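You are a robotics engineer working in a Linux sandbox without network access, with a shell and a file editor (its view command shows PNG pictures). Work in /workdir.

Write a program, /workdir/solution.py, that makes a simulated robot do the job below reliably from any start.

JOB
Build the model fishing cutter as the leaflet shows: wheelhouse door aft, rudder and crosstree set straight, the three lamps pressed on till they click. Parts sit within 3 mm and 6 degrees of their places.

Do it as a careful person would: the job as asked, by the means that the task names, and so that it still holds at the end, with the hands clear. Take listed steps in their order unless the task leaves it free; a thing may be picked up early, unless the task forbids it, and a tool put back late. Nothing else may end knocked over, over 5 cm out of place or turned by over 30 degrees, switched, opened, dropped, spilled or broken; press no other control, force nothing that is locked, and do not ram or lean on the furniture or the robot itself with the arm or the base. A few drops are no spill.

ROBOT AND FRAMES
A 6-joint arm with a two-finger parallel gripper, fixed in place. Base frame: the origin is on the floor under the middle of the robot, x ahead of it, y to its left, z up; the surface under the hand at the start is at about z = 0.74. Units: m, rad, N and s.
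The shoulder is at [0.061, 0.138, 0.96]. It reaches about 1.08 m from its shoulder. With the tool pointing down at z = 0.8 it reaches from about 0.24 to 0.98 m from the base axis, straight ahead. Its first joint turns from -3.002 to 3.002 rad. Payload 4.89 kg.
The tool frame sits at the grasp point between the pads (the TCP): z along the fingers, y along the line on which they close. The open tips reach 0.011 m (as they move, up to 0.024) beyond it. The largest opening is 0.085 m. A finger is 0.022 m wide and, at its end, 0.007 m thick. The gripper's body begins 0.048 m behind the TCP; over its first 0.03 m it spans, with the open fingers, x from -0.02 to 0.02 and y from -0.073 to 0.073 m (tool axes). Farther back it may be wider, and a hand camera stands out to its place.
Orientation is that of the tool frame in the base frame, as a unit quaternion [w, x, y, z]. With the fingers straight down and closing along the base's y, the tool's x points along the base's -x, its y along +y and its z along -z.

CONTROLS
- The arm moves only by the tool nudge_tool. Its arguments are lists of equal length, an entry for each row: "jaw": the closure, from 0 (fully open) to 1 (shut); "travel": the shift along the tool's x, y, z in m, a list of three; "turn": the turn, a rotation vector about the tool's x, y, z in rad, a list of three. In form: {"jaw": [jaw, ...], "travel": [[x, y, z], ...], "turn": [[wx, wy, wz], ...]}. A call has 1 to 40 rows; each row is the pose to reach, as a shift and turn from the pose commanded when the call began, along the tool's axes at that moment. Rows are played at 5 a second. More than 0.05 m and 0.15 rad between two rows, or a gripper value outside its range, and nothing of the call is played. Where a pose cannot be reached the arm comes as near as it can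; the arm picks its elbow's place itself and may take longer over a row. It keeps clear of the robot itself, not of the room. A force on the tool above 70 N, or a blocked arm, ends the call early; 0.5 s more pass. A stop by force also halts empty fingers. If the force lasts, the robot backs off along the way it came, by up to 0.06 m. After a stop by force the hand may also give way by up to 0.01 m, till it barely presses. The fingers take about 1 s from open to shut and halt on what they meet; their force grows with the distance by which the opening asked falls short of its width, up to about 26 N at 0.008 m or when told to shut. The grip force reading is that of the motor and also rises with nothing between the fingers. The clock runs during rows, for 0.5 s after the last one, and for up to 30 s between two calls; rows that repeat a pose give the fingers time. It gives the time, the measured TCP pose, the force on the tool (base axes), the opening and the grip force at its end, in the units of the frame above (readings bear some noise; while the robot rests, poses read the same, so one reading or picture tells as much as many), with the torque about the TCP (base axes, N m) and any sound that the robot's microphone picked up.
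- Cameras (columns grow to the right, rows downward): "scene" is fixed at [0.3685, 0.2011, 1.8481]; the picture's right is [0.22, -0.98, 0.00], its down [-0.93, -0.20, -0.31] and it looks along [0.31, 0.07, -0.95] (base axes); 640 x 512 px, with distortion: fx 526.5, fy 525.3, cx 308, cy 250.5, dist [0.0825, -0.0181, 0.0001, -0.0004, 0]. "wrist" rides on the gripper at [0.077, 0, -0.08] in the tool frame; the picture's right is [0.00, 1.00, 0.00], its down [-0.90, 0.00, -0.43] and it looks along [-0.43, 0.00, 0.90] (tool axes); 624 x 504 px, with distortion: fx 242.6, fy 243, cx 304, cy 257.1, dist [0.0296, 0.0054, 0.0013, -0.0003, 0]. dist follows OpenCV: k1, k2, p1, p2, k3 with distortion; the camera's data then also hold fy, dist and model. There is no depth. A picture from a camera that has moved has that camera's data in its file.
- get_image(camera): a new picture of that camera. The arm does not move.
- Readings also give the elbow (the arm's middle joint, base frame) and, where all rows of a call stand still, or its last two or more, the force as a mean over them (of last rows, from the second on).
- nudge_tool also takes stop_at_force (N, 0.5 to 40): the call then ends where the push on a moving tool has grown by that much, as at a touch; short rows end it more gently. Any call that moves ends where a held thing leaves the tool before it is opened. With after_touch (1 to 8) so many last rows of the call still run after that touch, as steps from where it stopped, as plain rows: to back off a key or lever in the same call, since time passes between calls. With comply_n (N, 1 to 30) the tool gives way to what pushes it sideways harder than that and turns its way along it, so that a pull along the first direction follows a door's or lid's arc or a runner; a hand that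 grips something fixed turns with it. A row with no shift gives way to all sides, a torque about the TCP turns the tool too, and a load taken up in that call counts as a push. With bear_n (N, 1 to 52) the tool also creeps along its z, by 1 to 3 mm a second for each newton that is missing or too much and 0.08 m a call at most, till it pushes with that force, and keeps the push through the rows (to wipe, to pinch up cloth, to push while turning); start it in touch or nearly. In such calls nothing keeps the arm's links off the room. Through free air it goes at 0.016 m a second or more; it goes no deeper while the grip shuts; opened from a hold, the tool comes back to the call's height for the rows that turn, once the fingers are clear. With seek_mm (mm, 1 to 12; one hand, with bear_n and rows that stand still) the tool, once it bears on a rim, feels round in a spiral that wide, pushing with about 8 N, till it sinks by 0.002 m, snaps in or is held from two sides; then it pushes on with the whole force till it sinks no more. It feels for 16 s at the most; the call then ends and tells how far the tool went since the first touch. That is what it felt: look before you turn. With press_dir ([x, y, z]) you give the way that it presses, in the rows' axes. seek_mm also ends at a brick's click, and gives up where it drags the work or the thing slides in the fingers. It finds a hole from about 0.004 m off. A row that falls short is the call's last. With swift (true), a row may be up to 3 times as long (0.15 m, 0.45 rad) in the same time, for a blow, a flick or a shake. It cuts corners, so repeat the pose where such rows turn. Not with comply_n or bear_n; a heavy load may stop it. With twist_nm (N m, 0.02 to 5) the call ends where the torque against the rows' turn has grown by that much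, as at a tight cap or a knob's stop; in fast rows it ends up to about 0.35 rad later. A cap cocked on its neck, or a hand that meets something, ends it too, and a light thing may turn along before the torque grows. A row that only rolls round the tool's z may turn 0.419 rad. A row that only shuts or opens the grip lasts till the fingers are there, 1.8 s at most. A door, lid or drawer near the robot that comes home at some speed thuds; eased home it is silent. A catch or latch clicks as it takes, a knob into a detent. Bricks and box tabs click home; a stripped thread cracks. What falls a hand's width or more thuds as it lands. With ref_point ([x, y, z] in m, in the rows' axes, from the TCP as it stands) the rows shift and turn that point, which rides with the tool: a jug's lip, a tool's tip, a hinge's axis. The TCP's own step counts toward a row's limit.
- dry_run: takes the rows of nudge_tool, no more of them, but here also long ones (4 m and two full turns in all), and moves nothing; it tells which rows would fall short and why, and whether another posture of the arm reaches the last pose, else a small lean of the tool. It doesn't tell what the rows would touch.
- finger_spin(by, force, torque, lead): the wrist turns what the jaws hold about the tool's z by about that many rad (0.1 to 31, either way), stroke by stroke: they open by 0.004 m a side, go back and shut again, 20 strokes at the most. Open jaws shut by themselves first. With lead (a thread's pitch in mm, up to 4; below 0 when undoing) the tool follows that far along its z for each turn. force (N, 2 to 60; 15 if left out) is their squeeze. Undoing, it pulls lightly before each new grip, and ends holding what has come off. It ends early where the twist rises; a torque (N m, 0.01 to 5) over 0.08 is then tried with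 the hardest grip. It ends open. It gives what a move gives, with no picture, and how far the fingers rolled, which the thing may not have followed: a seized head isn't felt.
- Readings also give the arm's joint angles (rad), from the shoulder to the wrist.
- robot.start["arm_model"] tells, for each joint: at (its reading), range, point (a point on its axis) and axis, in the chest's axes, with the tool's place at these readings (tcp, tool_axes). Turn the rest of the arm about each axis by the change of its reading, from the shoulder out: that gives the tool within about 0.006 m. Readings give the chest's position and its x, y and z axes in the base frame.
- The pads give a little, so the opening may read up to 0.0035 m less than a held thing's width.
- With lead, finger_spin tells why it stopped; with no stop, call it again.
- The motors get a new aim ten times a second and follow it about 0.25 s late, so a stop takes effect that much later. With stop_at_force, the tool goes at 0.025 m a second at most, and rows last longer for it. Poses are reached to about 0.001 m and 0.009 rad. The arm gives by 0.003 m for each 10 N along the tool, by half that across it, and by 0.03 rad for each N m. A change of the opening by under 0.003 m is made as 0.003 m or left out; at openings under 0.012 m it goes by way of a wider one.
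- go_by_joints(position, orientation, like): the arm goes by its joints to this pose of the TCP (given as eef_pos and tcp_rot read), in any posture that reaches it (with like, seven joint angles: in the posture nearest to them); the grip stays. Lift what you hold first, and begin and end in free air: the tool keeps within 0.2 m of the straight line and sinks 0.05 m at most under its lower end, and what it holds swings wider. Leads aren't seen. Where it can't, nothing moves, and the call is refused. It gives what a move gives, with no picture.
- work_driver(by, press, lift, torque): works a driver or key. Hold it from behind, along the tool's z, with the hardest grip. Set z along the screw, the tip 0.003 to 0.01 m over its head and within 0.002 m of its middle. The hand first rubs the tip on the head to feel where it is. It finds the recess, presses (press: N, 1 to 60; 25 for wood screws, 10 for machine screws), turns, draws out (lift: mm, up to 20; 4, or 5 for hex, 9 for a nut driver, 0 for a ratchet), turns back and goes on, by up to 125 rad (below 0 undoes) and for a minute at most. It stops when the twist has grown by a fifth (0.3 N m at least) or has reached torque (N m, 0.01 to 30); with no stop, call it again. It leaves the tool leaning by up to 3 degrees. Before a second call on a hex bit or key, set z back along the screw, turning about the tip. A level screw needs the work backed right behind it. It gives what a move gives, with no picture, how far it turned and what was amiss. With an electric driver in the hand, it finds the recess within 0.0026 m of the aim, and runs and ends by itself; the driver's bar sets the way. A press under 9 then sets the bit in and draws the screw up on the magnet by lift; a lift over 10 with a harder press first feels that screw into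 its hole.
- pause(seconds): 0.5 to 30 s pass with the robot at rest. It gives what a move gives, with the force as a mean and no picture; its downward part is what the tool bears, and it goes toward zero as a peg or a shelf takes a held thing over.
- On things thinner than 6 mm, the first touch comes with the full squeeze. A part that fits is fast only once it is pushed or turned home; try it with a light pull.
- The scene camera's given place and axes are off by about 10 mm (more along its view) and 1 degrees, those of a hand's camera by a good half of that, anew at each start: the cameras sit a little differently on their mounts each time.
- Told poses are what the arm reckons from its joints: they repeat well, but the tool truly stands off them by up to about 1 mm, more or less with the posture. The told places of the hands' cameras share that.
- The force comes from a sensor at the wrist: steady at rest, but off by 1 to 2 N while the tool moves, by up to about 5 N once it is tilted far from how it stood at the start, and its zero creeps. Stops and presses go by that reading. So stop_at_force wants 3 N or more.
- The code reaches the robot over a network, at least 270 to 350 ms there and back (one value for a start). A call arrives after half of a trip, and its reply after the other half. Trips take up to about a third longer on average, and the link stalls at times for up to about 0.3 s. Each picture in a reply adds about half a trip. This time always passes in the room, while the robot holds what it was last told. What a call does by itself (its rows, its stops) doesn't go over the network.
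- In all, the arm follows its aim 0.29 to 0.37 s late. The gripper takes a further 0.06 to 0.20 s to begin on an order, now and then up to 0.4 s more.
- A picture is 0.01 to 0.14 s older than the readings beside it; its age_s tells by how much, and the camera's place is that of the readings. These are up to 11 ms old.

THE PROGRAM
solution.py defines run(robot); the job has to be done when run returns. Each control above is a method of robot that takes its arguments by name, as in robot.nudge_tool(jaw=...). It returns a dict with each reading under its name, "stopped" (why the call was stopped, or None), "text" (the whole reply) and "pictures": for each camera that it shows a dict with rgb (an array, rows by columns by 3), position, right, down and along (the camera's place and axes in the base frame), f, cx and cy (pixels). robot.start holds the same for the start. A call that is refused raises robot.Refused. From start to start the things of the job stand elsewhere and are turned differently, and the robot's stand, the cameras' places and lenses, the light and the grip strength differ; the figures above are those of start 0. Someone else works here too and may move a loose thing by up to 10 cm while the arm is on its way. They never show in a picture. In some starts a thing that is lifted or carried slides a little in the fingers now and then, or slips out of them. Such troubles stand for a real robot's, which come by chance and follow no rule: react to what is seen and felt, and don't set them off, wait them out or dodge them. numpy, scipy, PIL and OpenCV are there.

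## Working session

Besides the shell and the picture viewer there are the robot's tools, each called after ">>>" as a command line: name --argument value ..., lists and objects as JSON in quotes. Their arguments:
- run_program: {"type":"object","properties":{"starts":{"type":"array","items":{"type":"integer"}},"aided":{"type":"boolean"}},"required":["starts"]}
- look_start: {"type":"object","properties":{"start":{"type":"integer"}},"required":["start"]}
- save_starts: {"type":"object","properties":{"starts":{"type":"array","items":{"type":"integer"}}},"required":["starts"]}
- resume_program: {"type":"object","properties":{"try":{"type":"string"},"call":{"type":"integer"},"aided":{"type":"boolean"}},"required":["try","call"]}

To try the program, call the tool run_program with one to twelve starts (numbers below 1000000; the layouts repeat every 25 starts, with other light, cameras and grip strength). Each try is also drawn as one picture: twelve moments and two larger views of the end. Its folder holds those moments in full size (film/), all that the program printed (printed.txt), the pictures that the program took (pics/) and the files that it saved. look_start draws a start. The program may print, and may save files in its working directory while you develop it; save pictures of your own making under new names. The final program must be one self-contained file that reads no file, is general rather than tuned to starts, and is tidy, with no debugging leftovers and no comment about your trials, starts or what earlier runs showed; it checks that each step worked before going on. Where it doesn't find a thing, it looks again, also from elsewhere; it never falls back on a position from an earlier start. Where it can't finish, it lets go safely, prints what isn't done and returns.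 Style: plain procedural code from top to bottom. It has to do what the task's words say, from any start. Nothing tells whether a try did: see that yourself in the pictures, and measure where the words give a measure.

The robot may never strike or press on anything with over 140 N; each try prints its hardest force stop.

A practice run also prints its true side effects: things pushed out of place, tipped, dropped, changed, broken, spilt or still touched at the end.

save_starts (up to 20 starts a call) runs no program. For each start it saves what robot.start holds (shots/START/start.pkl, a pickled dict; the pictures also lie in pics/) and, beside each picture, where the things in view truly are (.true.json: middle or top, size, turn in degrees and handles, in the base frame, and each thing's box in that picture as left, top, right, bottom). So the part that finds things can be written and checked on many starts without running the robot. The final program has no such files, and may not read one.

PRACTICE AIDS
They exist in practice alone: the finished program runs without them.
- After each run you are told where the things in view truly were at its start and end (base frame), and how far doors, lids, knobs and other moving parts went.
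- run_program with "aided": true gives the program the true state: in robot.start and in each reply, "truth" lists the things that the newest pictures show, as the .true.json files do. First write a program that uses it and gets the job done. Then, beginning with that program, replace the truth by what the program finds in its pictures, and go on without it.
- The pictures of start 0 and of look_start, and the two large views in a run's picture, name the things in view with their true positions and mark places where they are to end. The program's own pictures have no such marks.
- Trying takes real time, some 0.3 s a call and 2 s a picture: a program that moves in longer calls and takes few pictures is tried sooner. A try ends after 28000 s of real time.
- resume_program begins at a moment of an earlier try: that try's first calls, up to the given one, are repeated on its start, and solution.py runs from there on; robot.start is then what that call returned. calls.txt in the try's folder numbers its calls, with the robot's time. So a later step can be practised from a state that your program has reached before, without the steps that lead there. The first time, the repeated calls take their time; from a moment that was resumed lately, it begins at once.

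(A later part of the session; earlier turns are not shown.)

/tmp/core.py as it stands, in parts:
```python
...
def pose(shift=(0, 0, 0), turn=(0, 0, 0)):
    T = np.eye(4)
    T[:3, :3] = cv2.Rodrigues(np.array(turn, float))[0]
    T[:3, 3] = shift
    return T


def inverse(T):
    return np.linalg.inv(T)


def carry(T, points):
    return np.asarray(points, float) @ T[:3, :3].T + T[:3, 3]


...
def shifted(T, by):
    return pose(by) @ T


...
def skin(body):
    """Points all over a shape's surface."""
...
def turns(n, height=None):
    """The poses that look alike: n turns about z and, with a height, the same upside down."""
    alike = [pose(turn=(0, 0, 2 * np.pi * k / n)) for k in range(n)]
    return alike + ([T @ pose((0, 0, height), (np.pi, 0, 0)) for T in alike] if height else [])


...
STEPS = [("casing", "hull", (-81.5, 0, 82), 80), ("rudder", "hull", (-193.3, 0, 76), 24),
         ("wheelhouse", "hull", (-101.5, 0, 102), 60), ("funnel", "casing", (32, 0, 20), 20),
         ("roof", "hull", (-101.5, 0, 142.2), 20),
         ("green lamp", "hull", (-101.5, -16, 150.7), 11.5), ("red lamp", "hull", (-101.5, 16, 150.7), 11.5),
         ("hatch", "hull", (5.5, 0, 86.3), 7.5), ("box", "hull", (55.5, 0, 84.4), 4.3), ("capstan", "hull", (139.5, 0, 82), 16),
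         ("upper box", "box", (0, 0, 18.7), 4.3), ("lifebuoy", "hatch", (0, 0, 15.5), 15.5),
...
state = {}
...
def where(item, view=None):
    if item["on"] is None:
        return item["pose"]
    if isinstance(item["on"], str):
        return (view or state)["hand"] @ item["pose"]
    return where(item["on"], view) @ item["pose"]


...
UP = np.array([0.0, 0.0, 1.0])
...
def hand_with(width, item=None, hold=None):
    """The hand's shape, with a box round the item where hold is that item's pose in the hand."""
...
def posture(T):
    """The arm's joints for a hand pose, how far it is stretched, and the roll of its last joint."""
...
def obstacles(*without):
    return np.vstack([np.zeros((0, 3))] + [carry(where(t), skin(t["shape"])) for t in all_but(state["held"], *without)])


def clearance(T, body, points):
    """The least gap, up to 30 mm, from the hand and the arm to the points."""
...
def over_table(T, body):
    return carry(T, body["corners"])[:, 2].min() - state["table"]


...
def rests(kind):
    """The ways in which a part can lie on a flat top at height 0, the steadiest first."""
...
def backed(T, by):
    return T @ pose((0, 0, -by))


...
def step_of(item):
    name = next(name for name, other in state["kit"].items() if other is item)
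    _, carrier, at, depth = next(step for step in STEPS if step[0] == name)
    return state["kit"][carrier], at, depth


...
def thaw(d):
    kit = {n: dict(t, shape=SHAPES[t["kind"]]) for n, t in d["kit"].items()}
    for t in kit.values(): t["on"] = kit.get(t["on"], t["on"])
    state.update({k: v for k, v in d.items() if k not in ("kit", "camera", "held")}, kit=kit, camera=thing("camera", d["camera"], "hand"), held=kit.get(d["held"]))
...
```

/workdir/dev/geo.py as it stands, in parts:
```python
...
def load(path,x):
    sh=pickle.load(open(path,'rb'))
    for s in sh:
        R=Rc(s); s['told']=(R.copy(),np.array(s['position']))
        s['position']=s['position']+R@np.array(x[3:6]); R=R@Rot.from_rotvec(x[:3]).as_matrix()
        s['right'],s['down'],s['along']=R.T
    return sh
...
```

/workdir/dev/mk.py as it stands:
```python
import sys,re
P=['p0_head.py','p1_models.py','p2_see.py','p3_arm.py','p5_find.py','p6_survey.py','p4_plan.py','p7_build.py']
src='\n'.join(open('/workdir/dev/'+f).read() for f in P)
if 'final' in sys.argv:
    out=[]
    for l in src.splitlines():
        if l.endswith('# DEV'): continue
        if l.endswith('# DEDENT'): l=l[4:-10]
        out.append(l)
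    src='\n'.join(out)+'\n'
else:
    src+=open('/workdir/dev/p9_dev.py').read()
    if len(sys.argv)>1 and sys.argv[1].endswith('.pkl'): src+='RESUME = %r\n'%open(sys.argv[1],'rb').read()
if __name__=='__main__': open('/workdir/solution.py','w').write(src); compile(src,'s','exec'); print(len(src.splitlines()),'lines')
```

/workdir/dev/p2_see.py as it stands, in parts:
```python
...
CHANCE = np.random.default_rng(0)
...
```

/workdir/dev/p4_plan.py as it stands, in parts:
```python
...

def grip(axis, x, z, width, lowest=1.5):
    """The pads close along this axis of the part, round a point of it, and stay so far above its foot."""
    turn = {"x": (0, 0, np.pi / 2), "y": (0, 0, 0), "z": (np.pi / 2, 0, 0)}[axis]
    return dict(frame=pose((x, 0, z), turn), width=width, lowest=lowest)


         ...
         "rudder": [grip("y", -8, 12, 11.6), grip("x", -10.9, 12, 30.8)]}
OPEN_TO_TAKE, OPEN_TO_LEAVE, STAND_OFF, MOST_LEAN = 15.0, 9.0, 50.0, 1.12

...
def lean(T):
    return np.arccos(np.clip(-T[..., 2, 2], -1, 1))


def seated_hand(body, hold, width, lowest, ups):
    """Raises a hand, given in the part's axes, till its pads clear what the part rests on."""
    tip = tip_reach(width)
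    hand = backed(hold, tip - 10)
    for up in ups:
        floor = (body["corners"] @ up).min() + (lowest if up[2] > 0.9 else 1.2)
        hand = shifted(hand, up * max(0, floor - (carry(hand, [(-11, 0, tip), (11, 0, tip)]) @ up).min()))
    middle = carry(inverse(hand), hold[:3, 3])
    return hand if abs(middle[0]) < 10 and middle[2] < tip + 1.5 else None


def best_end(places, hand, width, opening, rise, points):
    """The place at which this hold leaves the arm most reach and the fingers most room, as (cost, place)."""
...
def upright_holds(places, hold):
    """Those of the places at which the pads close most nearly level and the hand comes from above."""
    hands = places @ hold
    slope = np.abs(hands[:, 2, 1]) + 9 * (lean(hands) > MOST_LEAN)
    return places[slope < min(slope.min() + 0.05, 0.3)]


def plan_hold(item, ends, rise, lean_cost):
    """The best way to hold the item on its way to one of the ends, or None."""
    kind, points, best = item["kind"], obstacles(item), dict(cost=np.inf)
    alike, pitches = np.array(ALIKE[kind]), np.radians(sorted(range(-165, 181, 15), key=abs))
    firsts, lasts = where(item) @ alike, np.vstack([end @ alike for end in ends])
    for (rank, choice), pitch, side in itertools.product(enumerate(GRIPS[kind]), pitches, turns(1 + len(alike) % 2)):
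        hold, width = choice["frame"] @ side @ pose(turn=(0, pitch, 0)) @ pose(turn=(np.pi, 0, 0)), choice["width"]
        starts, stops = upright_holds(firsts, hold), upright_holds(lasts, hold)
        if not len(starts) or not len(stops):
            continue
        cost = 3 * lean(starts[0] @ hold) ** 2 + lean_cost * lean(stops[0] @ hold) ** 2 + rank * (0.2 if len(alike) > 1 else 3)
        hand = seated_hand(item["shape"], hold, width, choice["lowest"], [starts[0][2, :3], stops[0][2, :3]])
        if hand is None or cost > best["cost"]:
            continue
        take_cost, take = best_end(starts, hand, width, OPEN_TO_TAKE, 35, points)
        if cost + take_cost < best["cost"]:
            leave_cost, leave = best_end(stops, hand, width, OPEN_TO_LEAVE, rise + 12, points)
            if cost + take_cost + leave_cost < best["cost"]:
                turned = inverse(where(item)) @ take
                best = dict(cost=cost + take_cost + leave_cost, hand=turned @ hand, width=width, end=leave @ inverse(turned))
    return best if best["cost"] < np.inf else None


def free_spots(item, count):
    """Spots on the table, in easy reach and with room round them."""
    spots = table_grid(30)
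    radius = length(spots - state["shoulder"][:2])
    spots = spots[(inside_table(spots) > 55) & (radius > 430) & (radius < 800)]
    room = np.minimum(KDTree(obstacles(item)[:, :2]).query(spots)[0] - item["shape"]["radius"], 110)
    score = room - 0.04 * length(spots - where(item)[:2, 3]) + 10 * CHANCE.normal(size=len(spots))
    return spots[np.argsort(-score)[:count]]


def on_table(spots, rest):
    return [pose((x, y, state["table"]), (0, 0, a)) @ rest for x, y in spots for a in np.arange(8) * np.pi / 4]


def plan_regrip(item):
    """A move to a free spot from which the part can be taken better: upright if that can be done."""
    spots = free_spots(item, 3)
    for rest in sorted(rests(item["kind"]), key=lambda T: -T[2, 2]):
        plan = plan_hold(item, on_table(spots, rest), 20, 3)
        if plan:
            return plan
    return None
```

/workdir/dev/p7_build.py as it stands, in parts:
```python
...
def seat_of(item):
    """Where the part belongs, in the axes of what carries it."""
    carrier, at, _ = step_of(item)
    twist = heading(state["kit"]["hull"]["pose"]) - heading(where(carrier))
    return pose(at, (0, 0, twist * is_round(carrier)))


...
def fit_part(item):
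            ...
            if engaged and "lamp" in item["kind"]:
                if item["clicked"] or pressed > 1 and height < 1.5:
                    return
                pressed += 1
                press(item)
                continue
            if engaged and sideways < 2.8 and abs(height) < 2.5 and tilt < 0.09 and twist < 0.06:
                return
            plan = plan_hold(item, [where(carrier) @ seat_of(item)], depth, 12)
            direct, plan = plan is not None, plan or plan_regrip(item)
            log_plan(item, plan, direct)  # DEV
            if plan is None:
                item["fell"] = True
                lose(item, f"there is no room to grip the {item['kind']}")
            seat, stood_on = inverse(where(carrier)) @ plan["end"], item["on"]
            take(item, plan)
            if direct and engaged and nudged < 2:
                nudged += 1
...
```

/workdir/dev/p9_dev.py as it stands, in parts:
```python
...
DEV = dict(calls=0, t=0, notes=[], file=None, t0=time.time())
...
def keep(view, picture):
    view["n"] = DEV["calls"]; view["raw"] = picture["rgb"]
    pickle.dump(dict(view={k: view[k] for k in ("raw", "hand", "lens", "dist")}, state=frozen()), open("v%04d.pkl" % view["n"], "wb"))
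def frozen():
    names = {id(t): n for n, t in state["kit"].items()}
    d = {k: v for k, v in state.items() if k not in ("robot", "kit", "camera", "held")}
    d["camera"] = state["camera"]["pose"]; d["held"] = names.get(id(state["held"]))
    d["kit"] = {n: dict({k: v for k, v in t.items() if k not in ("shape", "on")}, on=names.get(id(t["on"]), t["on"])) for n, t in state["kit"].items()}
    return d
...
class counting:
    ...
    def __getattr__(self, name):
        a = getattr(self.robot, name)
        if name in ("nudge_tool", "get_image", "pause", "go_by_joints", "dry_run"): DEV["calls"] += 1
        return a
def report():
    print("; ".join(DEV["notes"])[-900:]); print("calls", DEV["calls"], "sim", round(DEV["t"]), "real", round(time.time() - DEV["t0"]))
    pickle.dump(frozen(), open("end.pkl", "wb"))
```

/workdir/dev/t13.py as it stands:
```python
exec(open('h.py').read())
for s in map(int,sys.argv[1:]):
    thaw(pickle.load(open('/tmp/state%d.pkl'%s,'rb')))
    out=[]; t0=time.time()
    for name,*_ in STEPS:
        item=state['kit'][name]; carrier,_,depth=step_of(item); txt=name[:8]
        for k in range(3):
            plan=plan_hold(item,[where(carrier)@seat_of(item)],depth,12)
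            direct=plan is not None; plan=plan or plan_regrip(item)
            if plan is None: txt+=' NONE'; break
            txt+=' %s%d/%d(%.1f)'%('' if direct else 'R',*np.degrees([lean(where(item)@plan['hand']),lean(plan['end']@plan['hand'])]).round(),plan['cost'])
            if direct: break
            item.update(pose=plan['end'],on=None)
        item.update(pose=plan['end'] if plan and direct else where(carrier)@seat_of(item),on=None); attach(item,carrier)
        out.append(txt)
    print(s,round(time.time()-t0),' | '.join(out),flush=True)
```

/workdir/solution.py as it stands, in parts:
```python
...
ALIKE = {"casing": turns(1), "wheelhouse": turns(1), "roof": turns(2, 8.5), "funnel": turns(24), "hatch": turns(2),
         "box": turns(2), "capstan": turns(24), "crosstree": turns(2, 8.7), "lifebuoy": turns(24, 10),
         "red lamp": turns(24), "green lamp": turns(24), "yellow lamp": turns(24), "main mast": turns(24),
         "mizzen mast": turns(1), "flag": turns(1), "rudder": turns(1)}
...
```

```bash
cd /workdir/dev; python - <<'EOF'
s=open('p4_plan.py').read()
old=s[s.index('def grip('):s.index('OPEN_TO_TAKE, OPEN')]
new='''def grip(axis, x, z, width, lowest=1.5, cost=0.0):
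    """The pads close along this axis of the part, round a point of it, and stay so far above its foot."""
    return dict(frame=pose((x, 0, z), axis), width=width, lowest=lowest, cost=cost)


ACROSS, ALONG, ENDWISE = (0, 0, 0), (0, 0, np.pi / 2), (np.pi / 2, 0, 0)
LAMP_GRIPS = [grip(ACROSS, 0, 18.5, 14.6), grip(ENDWISE, 0, 11.65, 23.3, cost=1)]
GRIPS = {"casing": [grip(ACROSS, 6, 14, 56), grip(ENDWISE, 0, 10, 20, cost=3)]
         + [grip((0, 0, a), 32, 33, 8, 22, cost=8) for a in np.arange(4) * np.pi / 4],
         "wheelhouse": [grip(ACROSS, 0, 33, 49.5), grip(ALONG, 0, 33, 48, cost=0.5), grip(ENDWISE, 0, 20, 40.2, cost=3)],
         "roof": [grip(ACROSS, 0, 5, 58), grip(ALONG, 0, 5, 56, cost=0.2)],
         "funnel": [grip(ACROSS, 0, 36, 20), grip(ACROSS, 0, 22, 20, cost=0.5), grip(ENDWISE, 0, 24, 48, cost=3)],
         "hatch": [grip(ACROSS, 0, 12, 56, 8.5), grip(ALONG, 0, 12, 50, 8.5, 0.2)]
         + [grip((0, 0, a), 0, 25, 11, 17, cost=3) for a in np.arange(4) * np.pi / 4],
         "box": [grip(ACROSS, 0, 17, 48, 7), grip(ALONG, 0, 17, 28, 7, 0.2), grip(ENDWISE, 0, 11.5, 23, cost=3)],
         "capstan": [grip(ACROSS, 0, 20, 24), grip(ENDWISE, 0, 12.5, 25, cost=3)],
         "crosstree": [grip(ALONG, 0, 5, 14), grip(ACROSS, 0, 5, 68, cost=0.2), grip(ENDWISE, 0, 4.35, 8.7, cost=3)],
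         "lifebuoy": [grip(ACROSS, 0, 5, 33, 1.0)],
         "red lamp": LAMP_GRIPS, "green lamp": LAMP_GRIPS, "yellow lamp": LAMP_GRIPS,
         "main mast": [grip(ACROSS, 0, 94, 11.5)],
         "mizzen mast": [grip(ACROSS, 0, 101, 11.6)] + [grip((0, 0, a), 0, 130, 5.8, cost=4) for a in np.arange(1, 4) * np.pi / 4],
         "flag": [grip(ACROSS, 0, 20, 14), grip(ALONG, -17.7, 18, 49.5, cost=3)],
         "rudder": [grip(ACROSS, -8, 12, 11.6), grip(ALONG, -10.9, 12, 30.8, cost=3)]}
'''
s=s.replace(old,new)
old=s[s.index('def plan_hold('):s.index('def free_spots(')]
new='''def plan_hold(item, start, ends, rise, lean_cost):
    """The best way to hold the item on its way from the start to one of the ends, or None."""
    kind, points, best = item["kind"], obstacles(item), dict(cost=np.inf)
    alike, pitches = np.array(ALIKE[kind]), np.radians(sorted(np.arange(-172.5, 181, 7.5), key=abs))
    firsts, lasts = start @ alike, np.vstack([end @ alike for end in ends])
    for choice, pitch, side in itertools.product(GRIPS[kind], pitches, turns(1 + len(alike) % 2)):
        hold, width = choice["frame"] @ side @ pose(turn=(0, pitch, 0)) @ pose(turn=(np.pi, 0, 0)), choice["width"]
        starts, stops = upright_holds(firsts, hold), upright_holds(lasts, hold)
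        if not len(starts) or not len(stops):
            continue
        cost = 3 * lean(starts[0] @ hold) ** 2 + lean_cost * lean(stops[0] @ hold) ** 2 + choice["cost"]
        hand = seated_hand(item["shape"], hold, width, choice["lowest"], [starts[0][2, :3], stops[0][2, :3]])
        if hand is None or cost > best["cost"]:
            continue
        take_cost, take = best_end(starts, hand, width, OPEN_TO_TAKE, 35, points)
        if cost + take_cost < best["cost"]:
            leave_cost, leave = best_end(stops, hand, width, OPEN_TO_LEAVE, rise + 12, points)
            if cost + take_cost + leave_cost < best["cost"]:
                turned = inverse(start) @ take
                best = dict(cost=cost + take_cost + leave_cost, hand=turned @ hand, width=width, end=leave @ inverse(turned))
    return best if best["cost"] < np.inf else None


'''
s=s.replace(old,new)
old=s[s.index('def plan_regrip('):]
new='''def plan_regrip(item, seat, depth):
    """A move to a free spot, best one from which the part can then be taken to its seat. Returns None if there is none."""
    spots, best = free_spots(item, 2), (np.inf, None)
    for rest in rests(item["kind"]):
        if plan_hold(item, where(item), on_table(spots, rest), 20, 3):
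            for end in on_table(spots, rest):
                plan = plan_hold(item, where(item), [end], 20, 3)
                onward = plan and plan["cost"] < best[0] and plan_hold(item, plan["end"], [seat], depth, 12)
                if plan:
                    cost = plan["cost"] + (onward["cost"] if onward else 100 + 20 * CHANCE.random())
                    best = min(best, (cost, plan), key=lambda b: b[0])
    return best[1]
'''
s=s.replace(old,new)
open('p4_plan.py','w').write(s)
s=open('p7_build.py').read()
s=s.replace('''plan = plan_hold(item, [where(carrier) @ seat_of(item)], depth, 12)
            direct, plan = plan is not None, plan or plan_regrip(item)''','''plan = plan_hold(item, where(item), [where(carrier) @ seat_of(item)], depth, 12)
            direct, plan = plan is not None, plan or plan_regrip(item, where(carrier) @ seat_of(item), depth)''')
open('p7_build.py','w').write(s)
s=open('t13.py').read()
s=s.replace("plan_hold(item,[","plan_hold(item,where(item),[").replace("plan_regrip(item)","plan_regrip(item,where(carrier)@seat_of(item),depth)")
open('t13.py','w').write(s)
EOF
(python t13.py 0 1 2 3 4 5 > /tmp/a.txt 2>&1 &); python t13.py 6 7 8 9 10 11; sleep 15; cat /tmp/a.txt
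```

```text
6 42 casing 30/30(6.0) | rudder 10/8(2.5) | wheelhou 0/0(0.3) | funnel 0/0(0.1) | roof 8/8(1.4) | green la R7/7(0.8) 60/30(6.9) | red lamp R7/8(1.2) 60/30(7.2) | hatch 0/0(1.9) | box R8/8(1.2) 8/8(0.6) | capstan 15/15(2.5) | upper bo 30/30(5.3) | lifebuoy 0/0(1.4) | mizzen m 1/0(0.5) | main mas 0/0(0.0) | flag 3/0(0.7) | crosstre 0/0(0.4) | yellow l 60/30(7.8)
7 23 casing 8/8(3.0) | rudder 10/8(2.6) | wheelhou 0/0(0.3) | funnel 0/0(0.1) | roof 0/0(0.6) | green la 60/30(7.6) | red lamp 60/30(7.3) | hatch 15/15(2.7) | box 8/8(0.8) | capstan 0/0(0.0) | upper bo 0/0(1.0) | lifebuoy 0/0(1.7) | mizzen m 1/0(0.7) | main mas 0/0(0.1) | flag 3/0(0.8) | crosstre 15/15(1.4) | yellow l R0/0(0.3) 60/30(6.8)
8 12 casing 8/8(10.1) | rudder 10/8(2.1) | wheelhou 0/0(0.6) | funnel 0/0(0.1) | roof 0/0(0.5) | green la 60/30(7.1) | red lamp 60/30(7.0) | hatch 0/0(1.8) | box 8/8(1.8) | capstan 0/0(0.1) | upper bo 0/0(1.0) | lifebuoy 0/0(1.4) | mizzen m 1/0(0.3) | main mas 0/0(0.0) | flag 3/0(0.5) | crosstre 0/0(0.6) | yellow l 60/30(7.5)
9 20 casing 0/0(1.0) | rudder 10/8(2.5) | wheelhou 8/8(1.9) | funnel 0/0(0.1) | roof 8/8(1.1) | green la R0/0(0.3) 60/30(6.8) | red lamp 60/30(7.2) | hatch 15/15(2.7) | box 8/8(0.6) | capstan 8/8(0.4) | upper bo 0/0(0.9) | lifebuoy 0/0(1.4) | mizzen m 1/0(0.7) | main mas 0/0(0.0) | flag 3/0(0.8) | crosstre 8/8(1.6) | yellow l 45/45(9.7)
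10 25 casing R30/30(9.7) 0/0(0.8) | rudder 10/8(2.5) | wheelhou 8/8(1.8) | funnel 0/0(0.1) | roof 8/8(0.8) | green la R7/8(1.1) 60/30(7.0) | red lamp 60/30(7.0) | hatch 0/0(2.0) | box 8/8(0.8) | capstan 0/0(0.0) | upper bo 0/0(1.0) | lifebuoy 0/0(1.4) | mizzen m 1/0(0.7) | main mas 8/8(0.3) | flag 3/0(0.9) | crosstre 0/0(0.4) | yellow l 60/30(7.1)
11 30 casing 0/0(1.1) | rudder 10/8(2.6) | wheelhou 0/0(0.3) | funnel 0/0(0.1) | roof 0/0(0.7) | green la R0/0(0.4) 60/30(7.1) | red lamp 52/38(8.6) | hatch 0/0(2.0) | box 0/0(0.9) | capstan 0/0(0.0) | upper bo 0/0(0.9) | lifebuoy 8/8(1.9) | mizzen m 1/0(0.6) | main mas 0/0(0.0) | flag 3/0(0.7) | crosstre 0/0(0.4) | yellow l R0/0(0.0) 60/30(6.8)
0 97 casing 0/0(1.3) | rudder R3/0(1.2) R0/0(0.8) R0/0(0.4) | wheelhou 8/8(1.3) | funnel 0/0(0.0) | roof 8/8(0.6) | green la 37/52(12.1) | red lamp R7/8(0.4) 60/30(7.1) | hatch 0/0(1.8) | box 8/8(0.4) | capstan 0/0(0.0) | upper bo 0/0(0.7) | lifebuoy 0/0(1.4) | mizzen m 14/15(1.4) | main mas 8/8(0.3) | flag 12/15(2.3) | crosstre 0/0(0.4) | yellow l 60/30(6.8)
1 12 casing 30/30(12.4) | rudder 10/8(2.4) | wheelhou 0/0(0.6) | funnel 8/8(0.4) | roof 30/30(4.7) | green la 30/60(15.7) | red lamp 60/30(7.9) | hatch 0/0(2.1) | box 8/8(0.7) | capstan 0/0(0.1) | upper bo 0/0(0.9) | lifebuoy 0/0(1.4) | mizzen m 1/0(0.7) | main mas 0/0(0.0) | flag 3/0(0.8) | crosstre 38/38(7.0) | yellow l 52/37(7.9)
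2 28 casing 0/0(1.2) | rudder 10/8(2.6) | wheelhou 0/0(0.9) | funnel 0/0(0.0) | roof 0/0(0.3) | green la 37/52(12.3) | red lamp 52/37(8.2) | hatch 23/23(5.9) | box R0/0(0.3) 8/8(0.5) | capstan 15/15(1.0) | upper bo 8/8(1.9) | lifebuoy 0/0(1.4) | mizzen m 1/0(0.6) | main mas 8/8(0.3) | flag 3/0(0.8) | crosstre 8/8(0.5) | yellow l 52/38(7.9)
3 9 casing 0/0(1.1) | rudder 10/8(2.5) | wheelhou 0/0(0.5) | funnel 0/0(0.1) | roof 0/0(0.9) | green la 52/38(8.2) | red lamp 52/38(8.6) | hatch 0/0(1.9) | box 8/8(1.2) | capstan 0/0(0.2) | upper bo 8/8(1.8) | lifebuoy 0/0(1.4) | mizzen m 1/0(0.7) | main mas 0/0(0.0) | flag 3/0(0.9) | crosstre 0/0(0.6) | yellow l 60/30(7.0)
```

```bash
cd /workdir/dev; cat /tmp/a.txt | tail -2; cat > t16.py <<'EOF'
exec(open('h.py').read())
def why(s,name):
    thaw(pickle.load(open('/tmp/state%d.pkl'%s,'rb')))
    for n,*_ in STEPS:
        if n==name: break
        it=state['kit'][n]; it.update(on=step_of(it)[0],pose=seat_of(it))
    item=state['kit'][name]; kind=item['kind']; alike=np.array(ALIKE[kind]); carrier,_,depth=step_of(item)
    pts={n:carry(where(t),skin(t['shape'])) for n,t in state['kit'].items() if t is not item}
    print('==',s,name)
    for (rank,choice),side,pitch in itertools.product(enumerate(GRIPS[kind]),turns(1+len(alike)%2),np.radians(np.arange(-60,61,7.5))):
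        hold,width=choice["frame"]@side@pose(turn=(0,pitch,0))@pose(turn=(np.pi,0,0)),choice["width"]
        txt=''
        for base,opening,rise in ((where(item),15,35),(where(carrier)@seat_of(item),9,depth+12)):
            starts=upright_holds(base@alike,hold)
            if not len(starts): continue
            hand=seated_hand(item['shape'],hold,width,choice['lowest'],[starts[0][2,:3]])
            if hand is None: txt+='no seat'; continue
            for P in starts:
                T=P@hand; way=[T,backed(T,50),shifted(T,UP*rise)]
                st=max(posture(W)[1] for W in way); 
                op=hand_with(min(width+opening,85.2)); g=min((min(clearance(W,op,p) for W in way),n) for n,p in pts.items())
                txt+=' || st %d roll %.2f gap %.1f %s'%(st,posture(T)[2],g[0],g[1])
        print(rank,round(np.degrees(pitch)),txt)
why(int(sys.argv[1]),sys.argv[2])
EOF
python t16.py 0 rudder
```

```text
3 9 casing 0/0(1.1) | rudder 10/8(2.5) | wheelhou 0/0(0.5) | funnel 0/0(0.1) | roof 0/0(0.9) | green la 52/38(8.2) | red lamp 52/38(8.6) | hatch 0/0(1.9) | box 8/8(1.2) | capstan 0/0(0.2) | upper bo 8/8(1.8) | lifebuoy 0/0(1.4) | mizzen m 1/0(0.7) | main mas 0/0(0.0) | flag 3/0(0.9) | crosstre 0/0(0.6) | yellow l 60/30(7.0)
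4 22 casing 0/0(1.4) | rudder 10/8(2.3) | wheelhou 0/0(0.7) | funnel 0/0(0.1) | roof 0/0(0.8) | green la 52/37(8.9) | red lamp R7/7(0.9) 60/30(7.3) | hatch 0/0(2.0) | box 8/8(0.9) | capstan 0/0(0.1) | upper bo 0/0(1.0) | lifebuoy 0/0(1.5) | mizzen m 1/0(0.5) | main mas 0/0(0.0) | flag 3/0(0.7) | crosstre 0/0(0.6) | yellow l 60/30(6.9)
== 0 rudder
0 -60  || st 1057 roll -0.13 gap 7.0 rack || st 1157 roll 0.13 gap -43.8 leaflet
0 -53  || st 1028 roll -0.16 gap 7.0 rack || st 1128 roll 0.16 gap -24.4 leaflet
0 -45  || st 996 roll -0.19 gap 7.0 rack || st 1097 roll 0.19 gap -7.4 leaflet
0 -38  || st 962 roll -0.22 gap 7.0 rack || st 1063 roll 0.22 gap 4.6 hull
0 -30  || st 925 roll -0.25 gap 7.0 rack || st 1027 roll 0.24 gap 4.6 hull
0 -22  || st 886 roll -0.28 gap 7.0 rack || st 990 roll 0.26 gap 4.4 hull
0 -15  || st 846 roll -0.30 gap 7.0 rack || st 952 roll 0.28 gap 3.9 hull
0 -7  || st 805 roll -0.32 gap 7.0 rack || st 913 roll 0.30 gap 3.9 hull
0 0  || st 763 roll -0.34 gap 7.0 rack || st 875 roll 0.31 gap 3.9 hull
0 7  || st 722 roll -0.35 gap 7.0 rack || st 841 roll 0.32 gap -1.9 hull
0 15  || st 688 roll -0.36 gap 7.0 rack || st 811 roll 0.33 gap -12.4 hull
0 22  || st 656 roll -0.36 gap 7.0 rack || st 783 roll 0.32 gap -13.0 hull
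0 30  || st 627 roll -0.36 gap 7.0 rack || st 759 roll 0.32 gap -13.0 hull
0 38  || st 601 roll -0.35 gap 7.0 rack || st 739 roll 0.30 gap -10.5 hull
0 45  || st 581 roll -0.33 gap 7.0 rack || st 723 roll 0.28 gap -20.2 hull
0 53  || st 568 roll -0.30 gap 7.0 rack || st 715 roll 0.25 gap -29.3 hull
0 60  || st 562 roll -0.26 gap 7.0 rack || st 714 roll 0.21 gap -31.6 hull
0 -60  || st 562 roll 2.88 gap 7.0 rack || st 714 roll -2.93 gap -31.6 hull
0 -53  || st 568 roll 2.84 gap 7.0 rack || st 715 roll -2.89 gap -29.3 hull
0 -45  || st 581 roll 2.81 gap 7.0 rack || st 723 roll -2.86 gap -20.2 hull
0 -38  || st 601 roll 2.79 gap 7.0 rack || st 739 roll -2.84 gap -5.9 hull
0 -30  || st 627 roll 2.78 gap 7.0 rack || st 759 roll -2.82 gap 3.9 hull
0 -22  || st 656 roll 2.78 gap 7.0 rack || st 783 roll -2.82 gap 3.9 hull
0 -15  || st 688 roll 2.78 gap 7.0 rack || st 811 roll -2.81 gap 3.9 hull
0 -7  || st 722 roll 2.79 gap 7.0 rack || st 841 roll -2.82 gap 3.9 hull
0 0  || st 763 roll 2.80 gap 7.0 rack || st 875 roll -2.83 gap 3.9 hull
0 7  || st 805 roll 2.82 gap 7.0 rack || st 913 roll -2.84 gap 3.9 hull
0 15  || st 846 roll 2.84 gap 7.0 rack || st 952 roll -2.86 gap 3.9 hull
0 22  || st 886 roll 2.86 gap 7.0 rack || st 990 roll -2.88 gap 4.4 hull
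0 30  || st 925 roll 2.89 gap 7.0 rack || st 1027 roll -2.90 gap 4.6 hull
0 38  || st 962 roll 2.92 gap 7.0 rack || st 1063 roll -2.92 gap 4.6 hull
0 45  || st 996 roll 2.95 gap 7.0 rack || st 1097 roll -2.95 gap -7.4 leaflet
0 53  || st 1028 roll 2.98 gap 7.0 rack || st 1128 roll -2.98 gap -24.4 leaflet
0 60  || st 1057 roll 3.01 gap 7.0 rack || st 1157 roll -3.01 gap -43.8 leaflet
1 -60  || st 732 roll -1.73 gap 5.6 rack || st 1032 roll -0.73 gap -2.4 hull
1 -53  || st 732 roll -1.74 gap 5.6 rack || st 1011 roll -0.84 gap -2.4 hull
1 -45  || st 734 roll -1.75 gap 5.6 rack || st 991 roll -0.94 gap -2.4 hull
1 -38  || st 736 roll -1.77 gap 5.6 rack || st 972 roll -1.01 gap -2.3 hull
1 -30  || st 740 roll -1.79 gap 5.6 rack || st 953 roll -1.08 gap -2.3 hull
1 -22  || st 745 roll -1.82 gap 5.6 rack || st 933 roll -1.13 gap -2.3 hull
1 -15  || st 751 roll -1.84 gap 5.6 rack || st 914 roll -1.18 gap -2.3 hull
1 -7  || st 758 roll -1.88 gap 5.6 rack || st 896 roll -1.22 gap -2.3 hull
1 0  || st 766 roll -1.91 gap 5.6 rack || st 877 roll -1.26 gap -2.3 hull
1 7  || st 774 roll -1.95 gap 4.7 mizzen mast || st 860 roll -1.29 gap -2.3 hull
1 15  || st 784 roll -1.99 gap -7.8 mizzen mast || st 845 roll -1.32 gap -2.3 hull
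1 22  || st 794 roll -2.04 gap -17.6 mizzen mast || st 832 roll -1.34 gap -2.3 hull
1 30  || st 805 roll -2.10 gap -17.7 mizzen mast || st 819 roll -1.36 gap -2.3 hull
1 38  || st 817 roll -2.17 gap -21.2 mizzen mast || st 808 roll -1.38 gap -22.5 leaflet
1 45  || st 830 roll -2.25 gap -21.9 mizzen mast || st 799 roll -1.40 gap -35.4 leaflet
1 53  || st 844 roll -2.34 gap -24.6 mizzen mast || st 791 roll -1.41 gap -46.4 leaflet
1 60  || st 860 roll -2.46 gap -34.1 mizzen mast || st 786 roll -1.42 gap -59.1 leaflet
1 -60  || st 860 roll 0.69 gap -34.1 mizzen mast || st 786 roll 1.73 gap -59.1 leaflet
1 -53  || st 844 roll 0.80 gap -24.6 mizzen mast || st 791 roll 1.73 gap -46.4 leaflet
1 -45  || st 830 roll 0.89 gap -8.9 mizzen mast || st 799 roll 1.74 gap -35.4 leaflet
1 -38  || st 817 roll 0.97 gap 5.6 rack || st 808 roll 1.76 gap -22.5 leaflet
1 -30  || st 805 roll 1.04 gap 5.6 rack || st 819 roll 1.78 gap -2.3 hull
1 -22  || st 794 roll 1.10 gap 5.6 rack || st 832 roll 1.80 gap -2.3 hull
1 -15  || st 784 roll 1.15 gap 5.6 rack || st 845 roll 1.83 gap -2.3 hull
1 -7  || st 774 roll 1.19 gap 5.6 rack || st 860 roll 1.85 gap -2.3 hull
1 0  || st 766 roll 1.23 gap 5.6 rack || st 877 roll 1.88 gap -2.3 hull
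1 7  || st 758 roll 1.27 gap 5.6 rack || st 896 roll 1.92 gap -2.3 hull
1 15  || st 751 roll 1.30 gap 5.6 rack || st 914 roll 1.96 gap -2.3 hull
1 22  || st 745 roll 1.32 gap 5.6 rack || st 933 roll 2.01 gap -2.3 hull
1 30  || st 740 roll 1.35 gap 5.6 rack || st 953 roll 2.06 gap -2.3 hull
1 38  || st 736 roll 1.37 gap 5.6 rack || st 972 roll 2.13 gap -2.3 hull
1 45  || st 734 roll 1.39 gap 5.6 rack || st 991 roll 2.20 gap -2.4 hull
1 53  || st 732 roll 1.40 gap 5.6 rack || st 1011 roll 2.30 gap -2.4 hull
1 60  || st 732 roll 1.41 gap 5.6 rack || st 1032 roll 2.42 gap -2.4 hull
```

```bash
cd /workdir/dev; cat > /tmp/x.py <<'EOF'
exec(open('h.py').read())
thaw(pickle.load(open('/tmp/state0.pkl','rb')))
it=state['kit']['casing']; it.update(on=step_of(it)[0],pose=seat_of(it))
item=state['kit']['rudder']; seat=where(state['kit']['hull'])@seat_of(item)
print(plan_hold(item,where(item),[seat],24,12))
choice=GRIPS['rudder'][0]
for p in (-22.5,-30):
    hold=choice["frame"]@turns(2)[1]@pose(turn=(0,np.radians(p),0))@pose(turn=(np.pi,0,0))
    hand=seated_hand(item['shape'],hold,11.6,1.5,[UP])
    pts=obstacles(item)
    for P,rise in ((where(item),35),(seat,36)):
        T=P@hand
        print([posture(W)[1:] for W in (T,backed(T,50),shifted(T,UP*rise))], over_table(T,hand_with(11.6)), clearance(T,hand_with(11.6),pts), [clearance(W,hand_with(20.6),pts) for W in (T,backed(T,50),shifted(T,UP*rise))])
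EOF
python /tmp/x.py
```

```text
None
[(np.float64(652.03177087802), np.float64(2.777335467533081)), (np.float64(642.2175567351296), np.float64(2.7689083655795477)), (np.float64(656.822682695101), np.float64(2.777335467533081))] 69.4795879884017 0.37083487540107285 [np.float64(3.9999999999999716), np.float64(30.0), np.float64(22.745891786301687)]
[(np.float64(779.5447063035683), np.float64(-2.816748694002025)), (np.float64(768.218582322666), np.float64(-2.809518028304421)), (np.float64(783.5451991545904), np.float64(-2.816748694002025))] 74.55296126766791 0.2842323350226934 [np.float64(3.900000000000034), np.float64(18.70773967681862), np.float64(14.615859818375384)]
[(np.float64(623.8543140795125), np.float64(2.7812347854581594)), (np.float64(606.0894830835257), np.float64(2.7692642765784696)), (np.float64(627.4824168416268), np.float64(2.7812347854581594))] 68.68689254045694 0.37083487540110127 [np.float64(3.999999999999943), np.float64(30.0), np.float64(22.24813550065424)]
[(np.float64(756.3500603168196), np.float64(-2.8248857296717453)), (np.float64(738.2214533397275), np.float64(-2.8152353250871105)), (np.float64(759.2369684189637), np.float64(-2.8248857296717453))] 73.84094051013767 0.28423233502275025 [np.float64(3.8999999999999773), np.float64(14.61518312645785), np.float64(17.250188677902088)]
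```

```bash
cd /workdir/dev; python - <<'EOF'
s=open('p4_plan.py').read()
s=s.replace('''floor = (body["corners"] @ up).min() + (lowest if up[2] > 0.9 else 1.2)''','''floor = lowest if up[2] > 0.99 else (body["corners"] @ up).min() + 1.2''')
s=s.replace('''"rudder": [grip(ACROSS, -8, 12, 11.6), grip(ALONG, -10.9, 12, 30.8, cost=3)]''','''"rudder": [grip(ACROSS, -8, 12, 11.6, 3.5), grip(ALONG, -10.9, 12, 30.8, 3.5, 3)]''')
open('p4_plan.py','w').write(s)
EOF
(python t13.py 0 > /tmp/a.txt 2>&1 &); python t13.py 5; sleep 10; cat /tmp/a.txt; python mk.py
```

```text
5 19 casing 0/0(1.8) | rudder 3/0(1.0) | wheelhou 0/0(0.3) | funnel 0/0(0.1) | roof 0/0(0.4) | green la R15/0(1.6) 60/30(7.2) | red lamp 60/30(6.9) | hatch 0/0(3.2) | box 8/8(0.9) | capstan 0/0(0.0) | upper bo 0/0(0.9) | lifebuoy 0/0(1.4) | mizzen m 1/0(0.5) | main mas 0/0(0.0) | flag 3/0(0.7) | crosstre 0/0(0.3) | yellow l 60/30(6.8)
0 22 casing 0/0(1.3) | rudder 20/23(6.0) | wheelhou 8/8(1.3) | funnel 0/0(0.0) | roof 8/8(0.6) | green la 37/52(12.1) | red lamp R7/8(0.4) 60/30(7.1) | hatch 0/0(1.8) | box 8/8(0.4) | capstan 0/0(0.0) | upper bo 0/0(0.7) | lifebuoy 0/0(1.4) | mizzen m 14/15(1.4) | main mas 8/8(0.3) | flag 12/15(2.3) | crosstre 0/0(0.4) | yellow l 60/30(6.8)
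1542 lines
```

```bash
cd /workdir/dev; python - <<'EOF'
s=open('p9_dev.py').read()
s=s.replace('''state=frozen()), open("v%04d.pkl"''','''state=frozen(), truth=DEV.get("truth")), open("v%04d.pkl"''')
s=s.replace('''        if name in ("nudge_tool", "get_image", "pause", "go_by_joints", "dry_run"): DEV["calls"] += 1
        return a''','''        if name in ("nudge_tool", "get_image", "pause", "go_by_joints", "dry_run"):
            DEV["calls"] += 1
            def call(**k):
                r = a(**k); DEV["truth"] = r.get("truth"); return r
            return call
        return a''')
open('p9_dev.py','w').write(s)
EOF
python mk.py
```

```text
1546 lines
```

>>> run_program --starts '[11,0,3]' --aided true

```text
start 11: the program ran to its end; ended at 1133 s after 379 calls; force stops 0; side effects: none; picture: runs/010_start11/film.png
truly, at the start (base frame, m): cutter hull middle [0.713, -0.132, 0.821], turned -90.0 degrees; engine casing middle [0.713, -0.476, 0.76], turned 34.0 degrees; wheelhouse middle [0.54, -0.253, 0.76], turned -28.0 degrees; wheelhouse roof middle [0.859, -0.339, 0.744], turned 68.0 degrees; funnel middle [0.48, -0.404, 0.764], turned -137.0 degrees; fish hatch middle [0.582, -0.351, 0.755], turned -123.0 degrees; lifebuoy middle [0.824, -0.074, 0.745], turned 170.0 degrees; fish box middle [0.568, -0.461, 0.751], turned 114.0 degrees; fish box middle [0.891, -0.129, 0.751], turned 158.0 degrees; capstan middle [0.558, 0.012, 0.752], turned -140.0 degrees; main mast middle [0.657, 0.21, 0.822], turned -73.0 degrees; crosstree middle [0.547, -0.592, 0.744], turned 161.0 degrees; mizzen mast middle [0.592, 0.226, 0.82], turned -73.0 degrees; danish flag middle [0.543, 0.195, 0.782], turned -73.0 degrees; rudder middle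 [0.488, 0.18, 0.792], turned -73.0 degrees; red side lamp middle [0.461, -0.293, 0.747], turned 27.0 degrees
truly, at the end (base frame, m): cutter hull middle [0.719, -0.129, 0.821], turned -86.0 degrees; engine casing middle [0.713, -0.049, 0.842], turned -86.0 degrees; wheelhouse middle [0.712, -0.029, 0.862], turned -86.0 degrees; wheelhouse roof middle [0.712, -0.028, 0.886], turned 94.0 degrees; funnel middle [0.715, -0.081, 0.866], turned -135.0 degrees; fish hatch middle [0.719, -0.135, 0.842], turned -85.0 degrees; lifebuoy middle [0.719, -0.135, 0.848], turned 122.0 degrees; fish box middle [0.724, -0.185, 0.853], turned 94.0 degrees; fish box middle [0.724, -0.185, 0.835], turned 94.0 degrees; capstan middle [0.73, -0.269, 0.834], turned -168.0 degrees; main mast middle [0.727, -0.225, 0.892], turned -102.0 degrees; crosstree middle [0.727, -0.225, 0.931], turned 94.0 degrees; mizzen mast middle [0.705, 0.058, 0.89], turned -86.0 degrees; danish flag middle [0.706, 0.047, 0.957], turned -85.0 degrees; green side lamp middle [0.696, -0.03, 0.904], turned 160.0 degrees; masthead lamp middle [0.727, -0.226, 0.963], turned 136.0 degrees
The cutter is built.
28 !! mishap: the casing slipped out; 165 !! mishap: the red lamp did not stay
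calls 379 sim 1133 real 1043

start 0: the program ran to its end; ended at 2159 s after 563 calls; force stops 0; side effects: none; picture: runs/010_start0/film.png
truly, at the start (base frame, m): cutter hull middle [0.755, 0.38, 0.821], turned 176.0 degrees; engine casing middle [0.637, 0.015, 0.76], turned -71.0 degrees; wheelhouse middle [0.496, -0.161, 0.76], turned -70.0 degrees; wheelhouse roof middle [0.481, 0.147, 0.744], turned -123.0 degrees; funnel middle [0.718, 0.127, 0.764], turned 99.0 degrees; fish hatch middle [0.603, 0.249, 0.755], turned -98.0 degrees; lifebuoy middle [0.557, 0.495, 0.745], turned 173.0 degrees; fish box middle [0.683, 0.224, 0.751], turned 9.0 degrees; fish box middle [0.74, -0.069, 0.751], turned -19.0 degrees; capstan middle [0.459, 0.483, 0.752], turned -68.0 degrees; main mast middle [0.72, 0.582, 0.822], turned -117.0 degrees; crosstree middle [0.465, -0.065, 0.744], turned -79.0 degrees; mizzen mast middle [0.684, 0.638, 0.82], turned -117.0 degrees; danish flag middle [0.627, 0.649, 0.782], turned -117.0 degrees; rudder middle [0.577, 0.677, 0.792], turned -117.0 degrees; red side lamp middle [0.637, 0.503, 0.747], turned -118.0 degrees
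truly, at the end (base frame, m): cutter hull middle [0.753, 0.397, 0.821], turned -176.0 degrees; engine casing middle [0.833, 0.402, 0.842], turned -176.0 degrees; wheelhouse middle [0.853, 0.404, 0.862], turned -176.0 degrees; wheelhouse roof middle [0.853, 0.404, 0.886], turned -176.0 degrees; funnel middle [0.8, 0.4, 0.866], turned 113.0 degrees; fish hatch middle [0.746, 0.397, 0.842], turned -176.0 degrees; lifebuoy middle [0.747, 0.398, 0.848], turned 154.0 degrees; fish box middle [0.697, 0.394, 0.835], turned 4.0 degrees; fish box middle [0.697, 0.394, 0.853], turned 5.0 degrees; capstan middle [0.613, 0.388, 0.834], turned -77.0 degrees; main mast middle [0.656, 0.391, 0.892], turned -138.0 degrees; crosstree middle [0.657, 0.391, 0.931], turned 3.0 degrees; mizzen mast middle [0.94, 0.408, 0.89], turned -176.0 degrees; danish flag middle [0.898, 0.424, 0.847], turned 93.0 degrees; rudder middle [0.965, 0.412, 0.798], turned -176.0 degrees; red side lamp middle [0.854, 0.388, 0.904], turned -139.0 degrees
Not done (the yellow lamp would not go in its place): yellow lamp.
60 !! mishap: the wheelhouse slipped out; 133 !! mishap: the fingers missed the green lamp; 238 !! mishap: the box is not where it was; 430 !! mishap: the yellow lamp did not stay; 441 !! mishap: there is no room to grip the yellow lamp; 453 !! mishap: there is no room to grip the yellow lamp; 465 !! mishap: there is no room to grip the yellow lamp; 477 !! mishap: there is no room to grip the yellow lamp; 489 !! mishap: there is no room to grip the yellow lamp; 501 !! mishap: there is no room to grip the yellow lamp; 513 !! mishap: there is no room to grip the yellow lamp; 525 !! mishap: there is no room to grip the yellow lamp; 537 !! mishap: there is no room to grip the yellow lamp; 549 !!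 mishap: there is no room to grip the yellow lamp; 561 !! mishap: there is no room to grip the yellow lamp
calls 563 sim 2159 real 2242

start 3: the program ran to its end; ended at 2315 s after 589 calls; force stops 5, the hardest at 70 N; side effects: none; picture: runs/010_start3/film.png
truly, at the start (base frame, m): cutter hull middle [0.47, -0.603, 0.821], turned -135.0 degrees; engine casing middle [0.265, -0.81, 0.76], turned -170.0 degrees; wheelhouse middle [0.298, -0.583, 0.76], turned -149.0 degrees; wheelhouse roof middle [0.172, -0.879, 0.744], turned 166.0 degrees; funnel middle [0.363, -0.531, 0.764], turned -1.0 degrees; fish hatch middle [0.063, -0.728, 0.755], turned -150.0 degrees; lifebuoy middle [0.326, -0.47, 0.745], turned -30.0 degrees; fish box middle [0.56, -0.774, 0.751], turned -99.0 degrees; fish box middle [0.338, -0.879, 0.751], turned -26.0 degrees; capstan middle [0.588, -0.707, 0.752], turned -26.0 degrees; main mast middle [0.773, -0.446, 0.822], turned -144.0 degrees; crosstree middle [0.136, -0.608, 0.744], turned 13.0 degrees; mizzen mast middle [0.767, -0.381, 0.82], turned -144.0 degrees; danish flag middle [0.722, -0.344, 0.782], turned -144.0 degrees; rudder middle [0.689, -0.297, 0.792], turned -144.0 degrees; red side lamp middle [0.533, -0.244, 0.747], turned -101.0 degrees
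truly, at the end (base frame, m): cutter hull middle [0.472, -0.603, 0.821], turned -134.0 degrees; engine casing middle [0.528, -0.545, 0.842], turned -134.0 degrees; wheelhouse middle [0.542, -0.53, 0.862], turned -134.0 degrees; wheelhouse roof middle [0.542, -0.531, 0.886], turned 46.0 degrees; funnel middle [0.506, -0.568, 0.866], turned -36.0 degrees; fish hatch middle [0.468, -0.607, 0.842], turned -134.0 degrees; lifebuoy middle [0.469, -0.607, 0.848], turned -54.0 degrees; fish box middle [0.432, -0.643, 0.835], turned -134.0 degrees; fish box middle [0.432, -0.644, 0.853], turned 46.0 degrees; capstan middle [0.373, -0.703, 0.834], turned -86.0 degrees; main mast middle [0.404, -0.672, 0.892], turned 178.0 degrees; crosstree middle [0.405, -0.672, 0.931], turned 63.0 degrees; mizzen mast middle [0.603, -0.469, 0.89], turned -134.0 degrees; danish flag middle [0.596, -0.478, 0.956], turned -134.0 degrees; red side lamp middle [0.553, -0.542, 0.904], turned 31.0 degrees; green side lamp middle [0.53, -0.519, 0.904], turned 126.0 degrees
Not done (the yellow lamp would not go in its place): yellow lamp.
p: the hand did not reach the part; 347 !! mishap: the hand did not reach the part; 401 !! mishap: there is no room to grip the box; 410 !! mishap: there is no room to grip the box; 435 !! mishap: there is no room to grip the box; 456 !! mishap: there is no room to grip the yellow lamp; 465 !! mishap: there is no room to grip the yellow lamp; 488 !! mishap: the yellow lamp slipped out; 499 !! mishap: there is no room to grip the yellow lamp; 510 !! mishap: there is no room to grip the yellow lamp; 521 !! mishap: there is no room to grip the yellow lamp; 532 !! mishap: there is no room to grip the yellow lamp; 543 !! mishap: there is no room to grip the yellow lamp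; 554 !! mishap: there is no room to grip the yellow lamp; 565 !! mishap: there is no room to grip the yellow lamp; 576 !! mishap: there is no room to grip the yellow lamp; 587 !! mishap: there is no room to grip the yellow lamp
calls 589 sim 2314 real 2211
```

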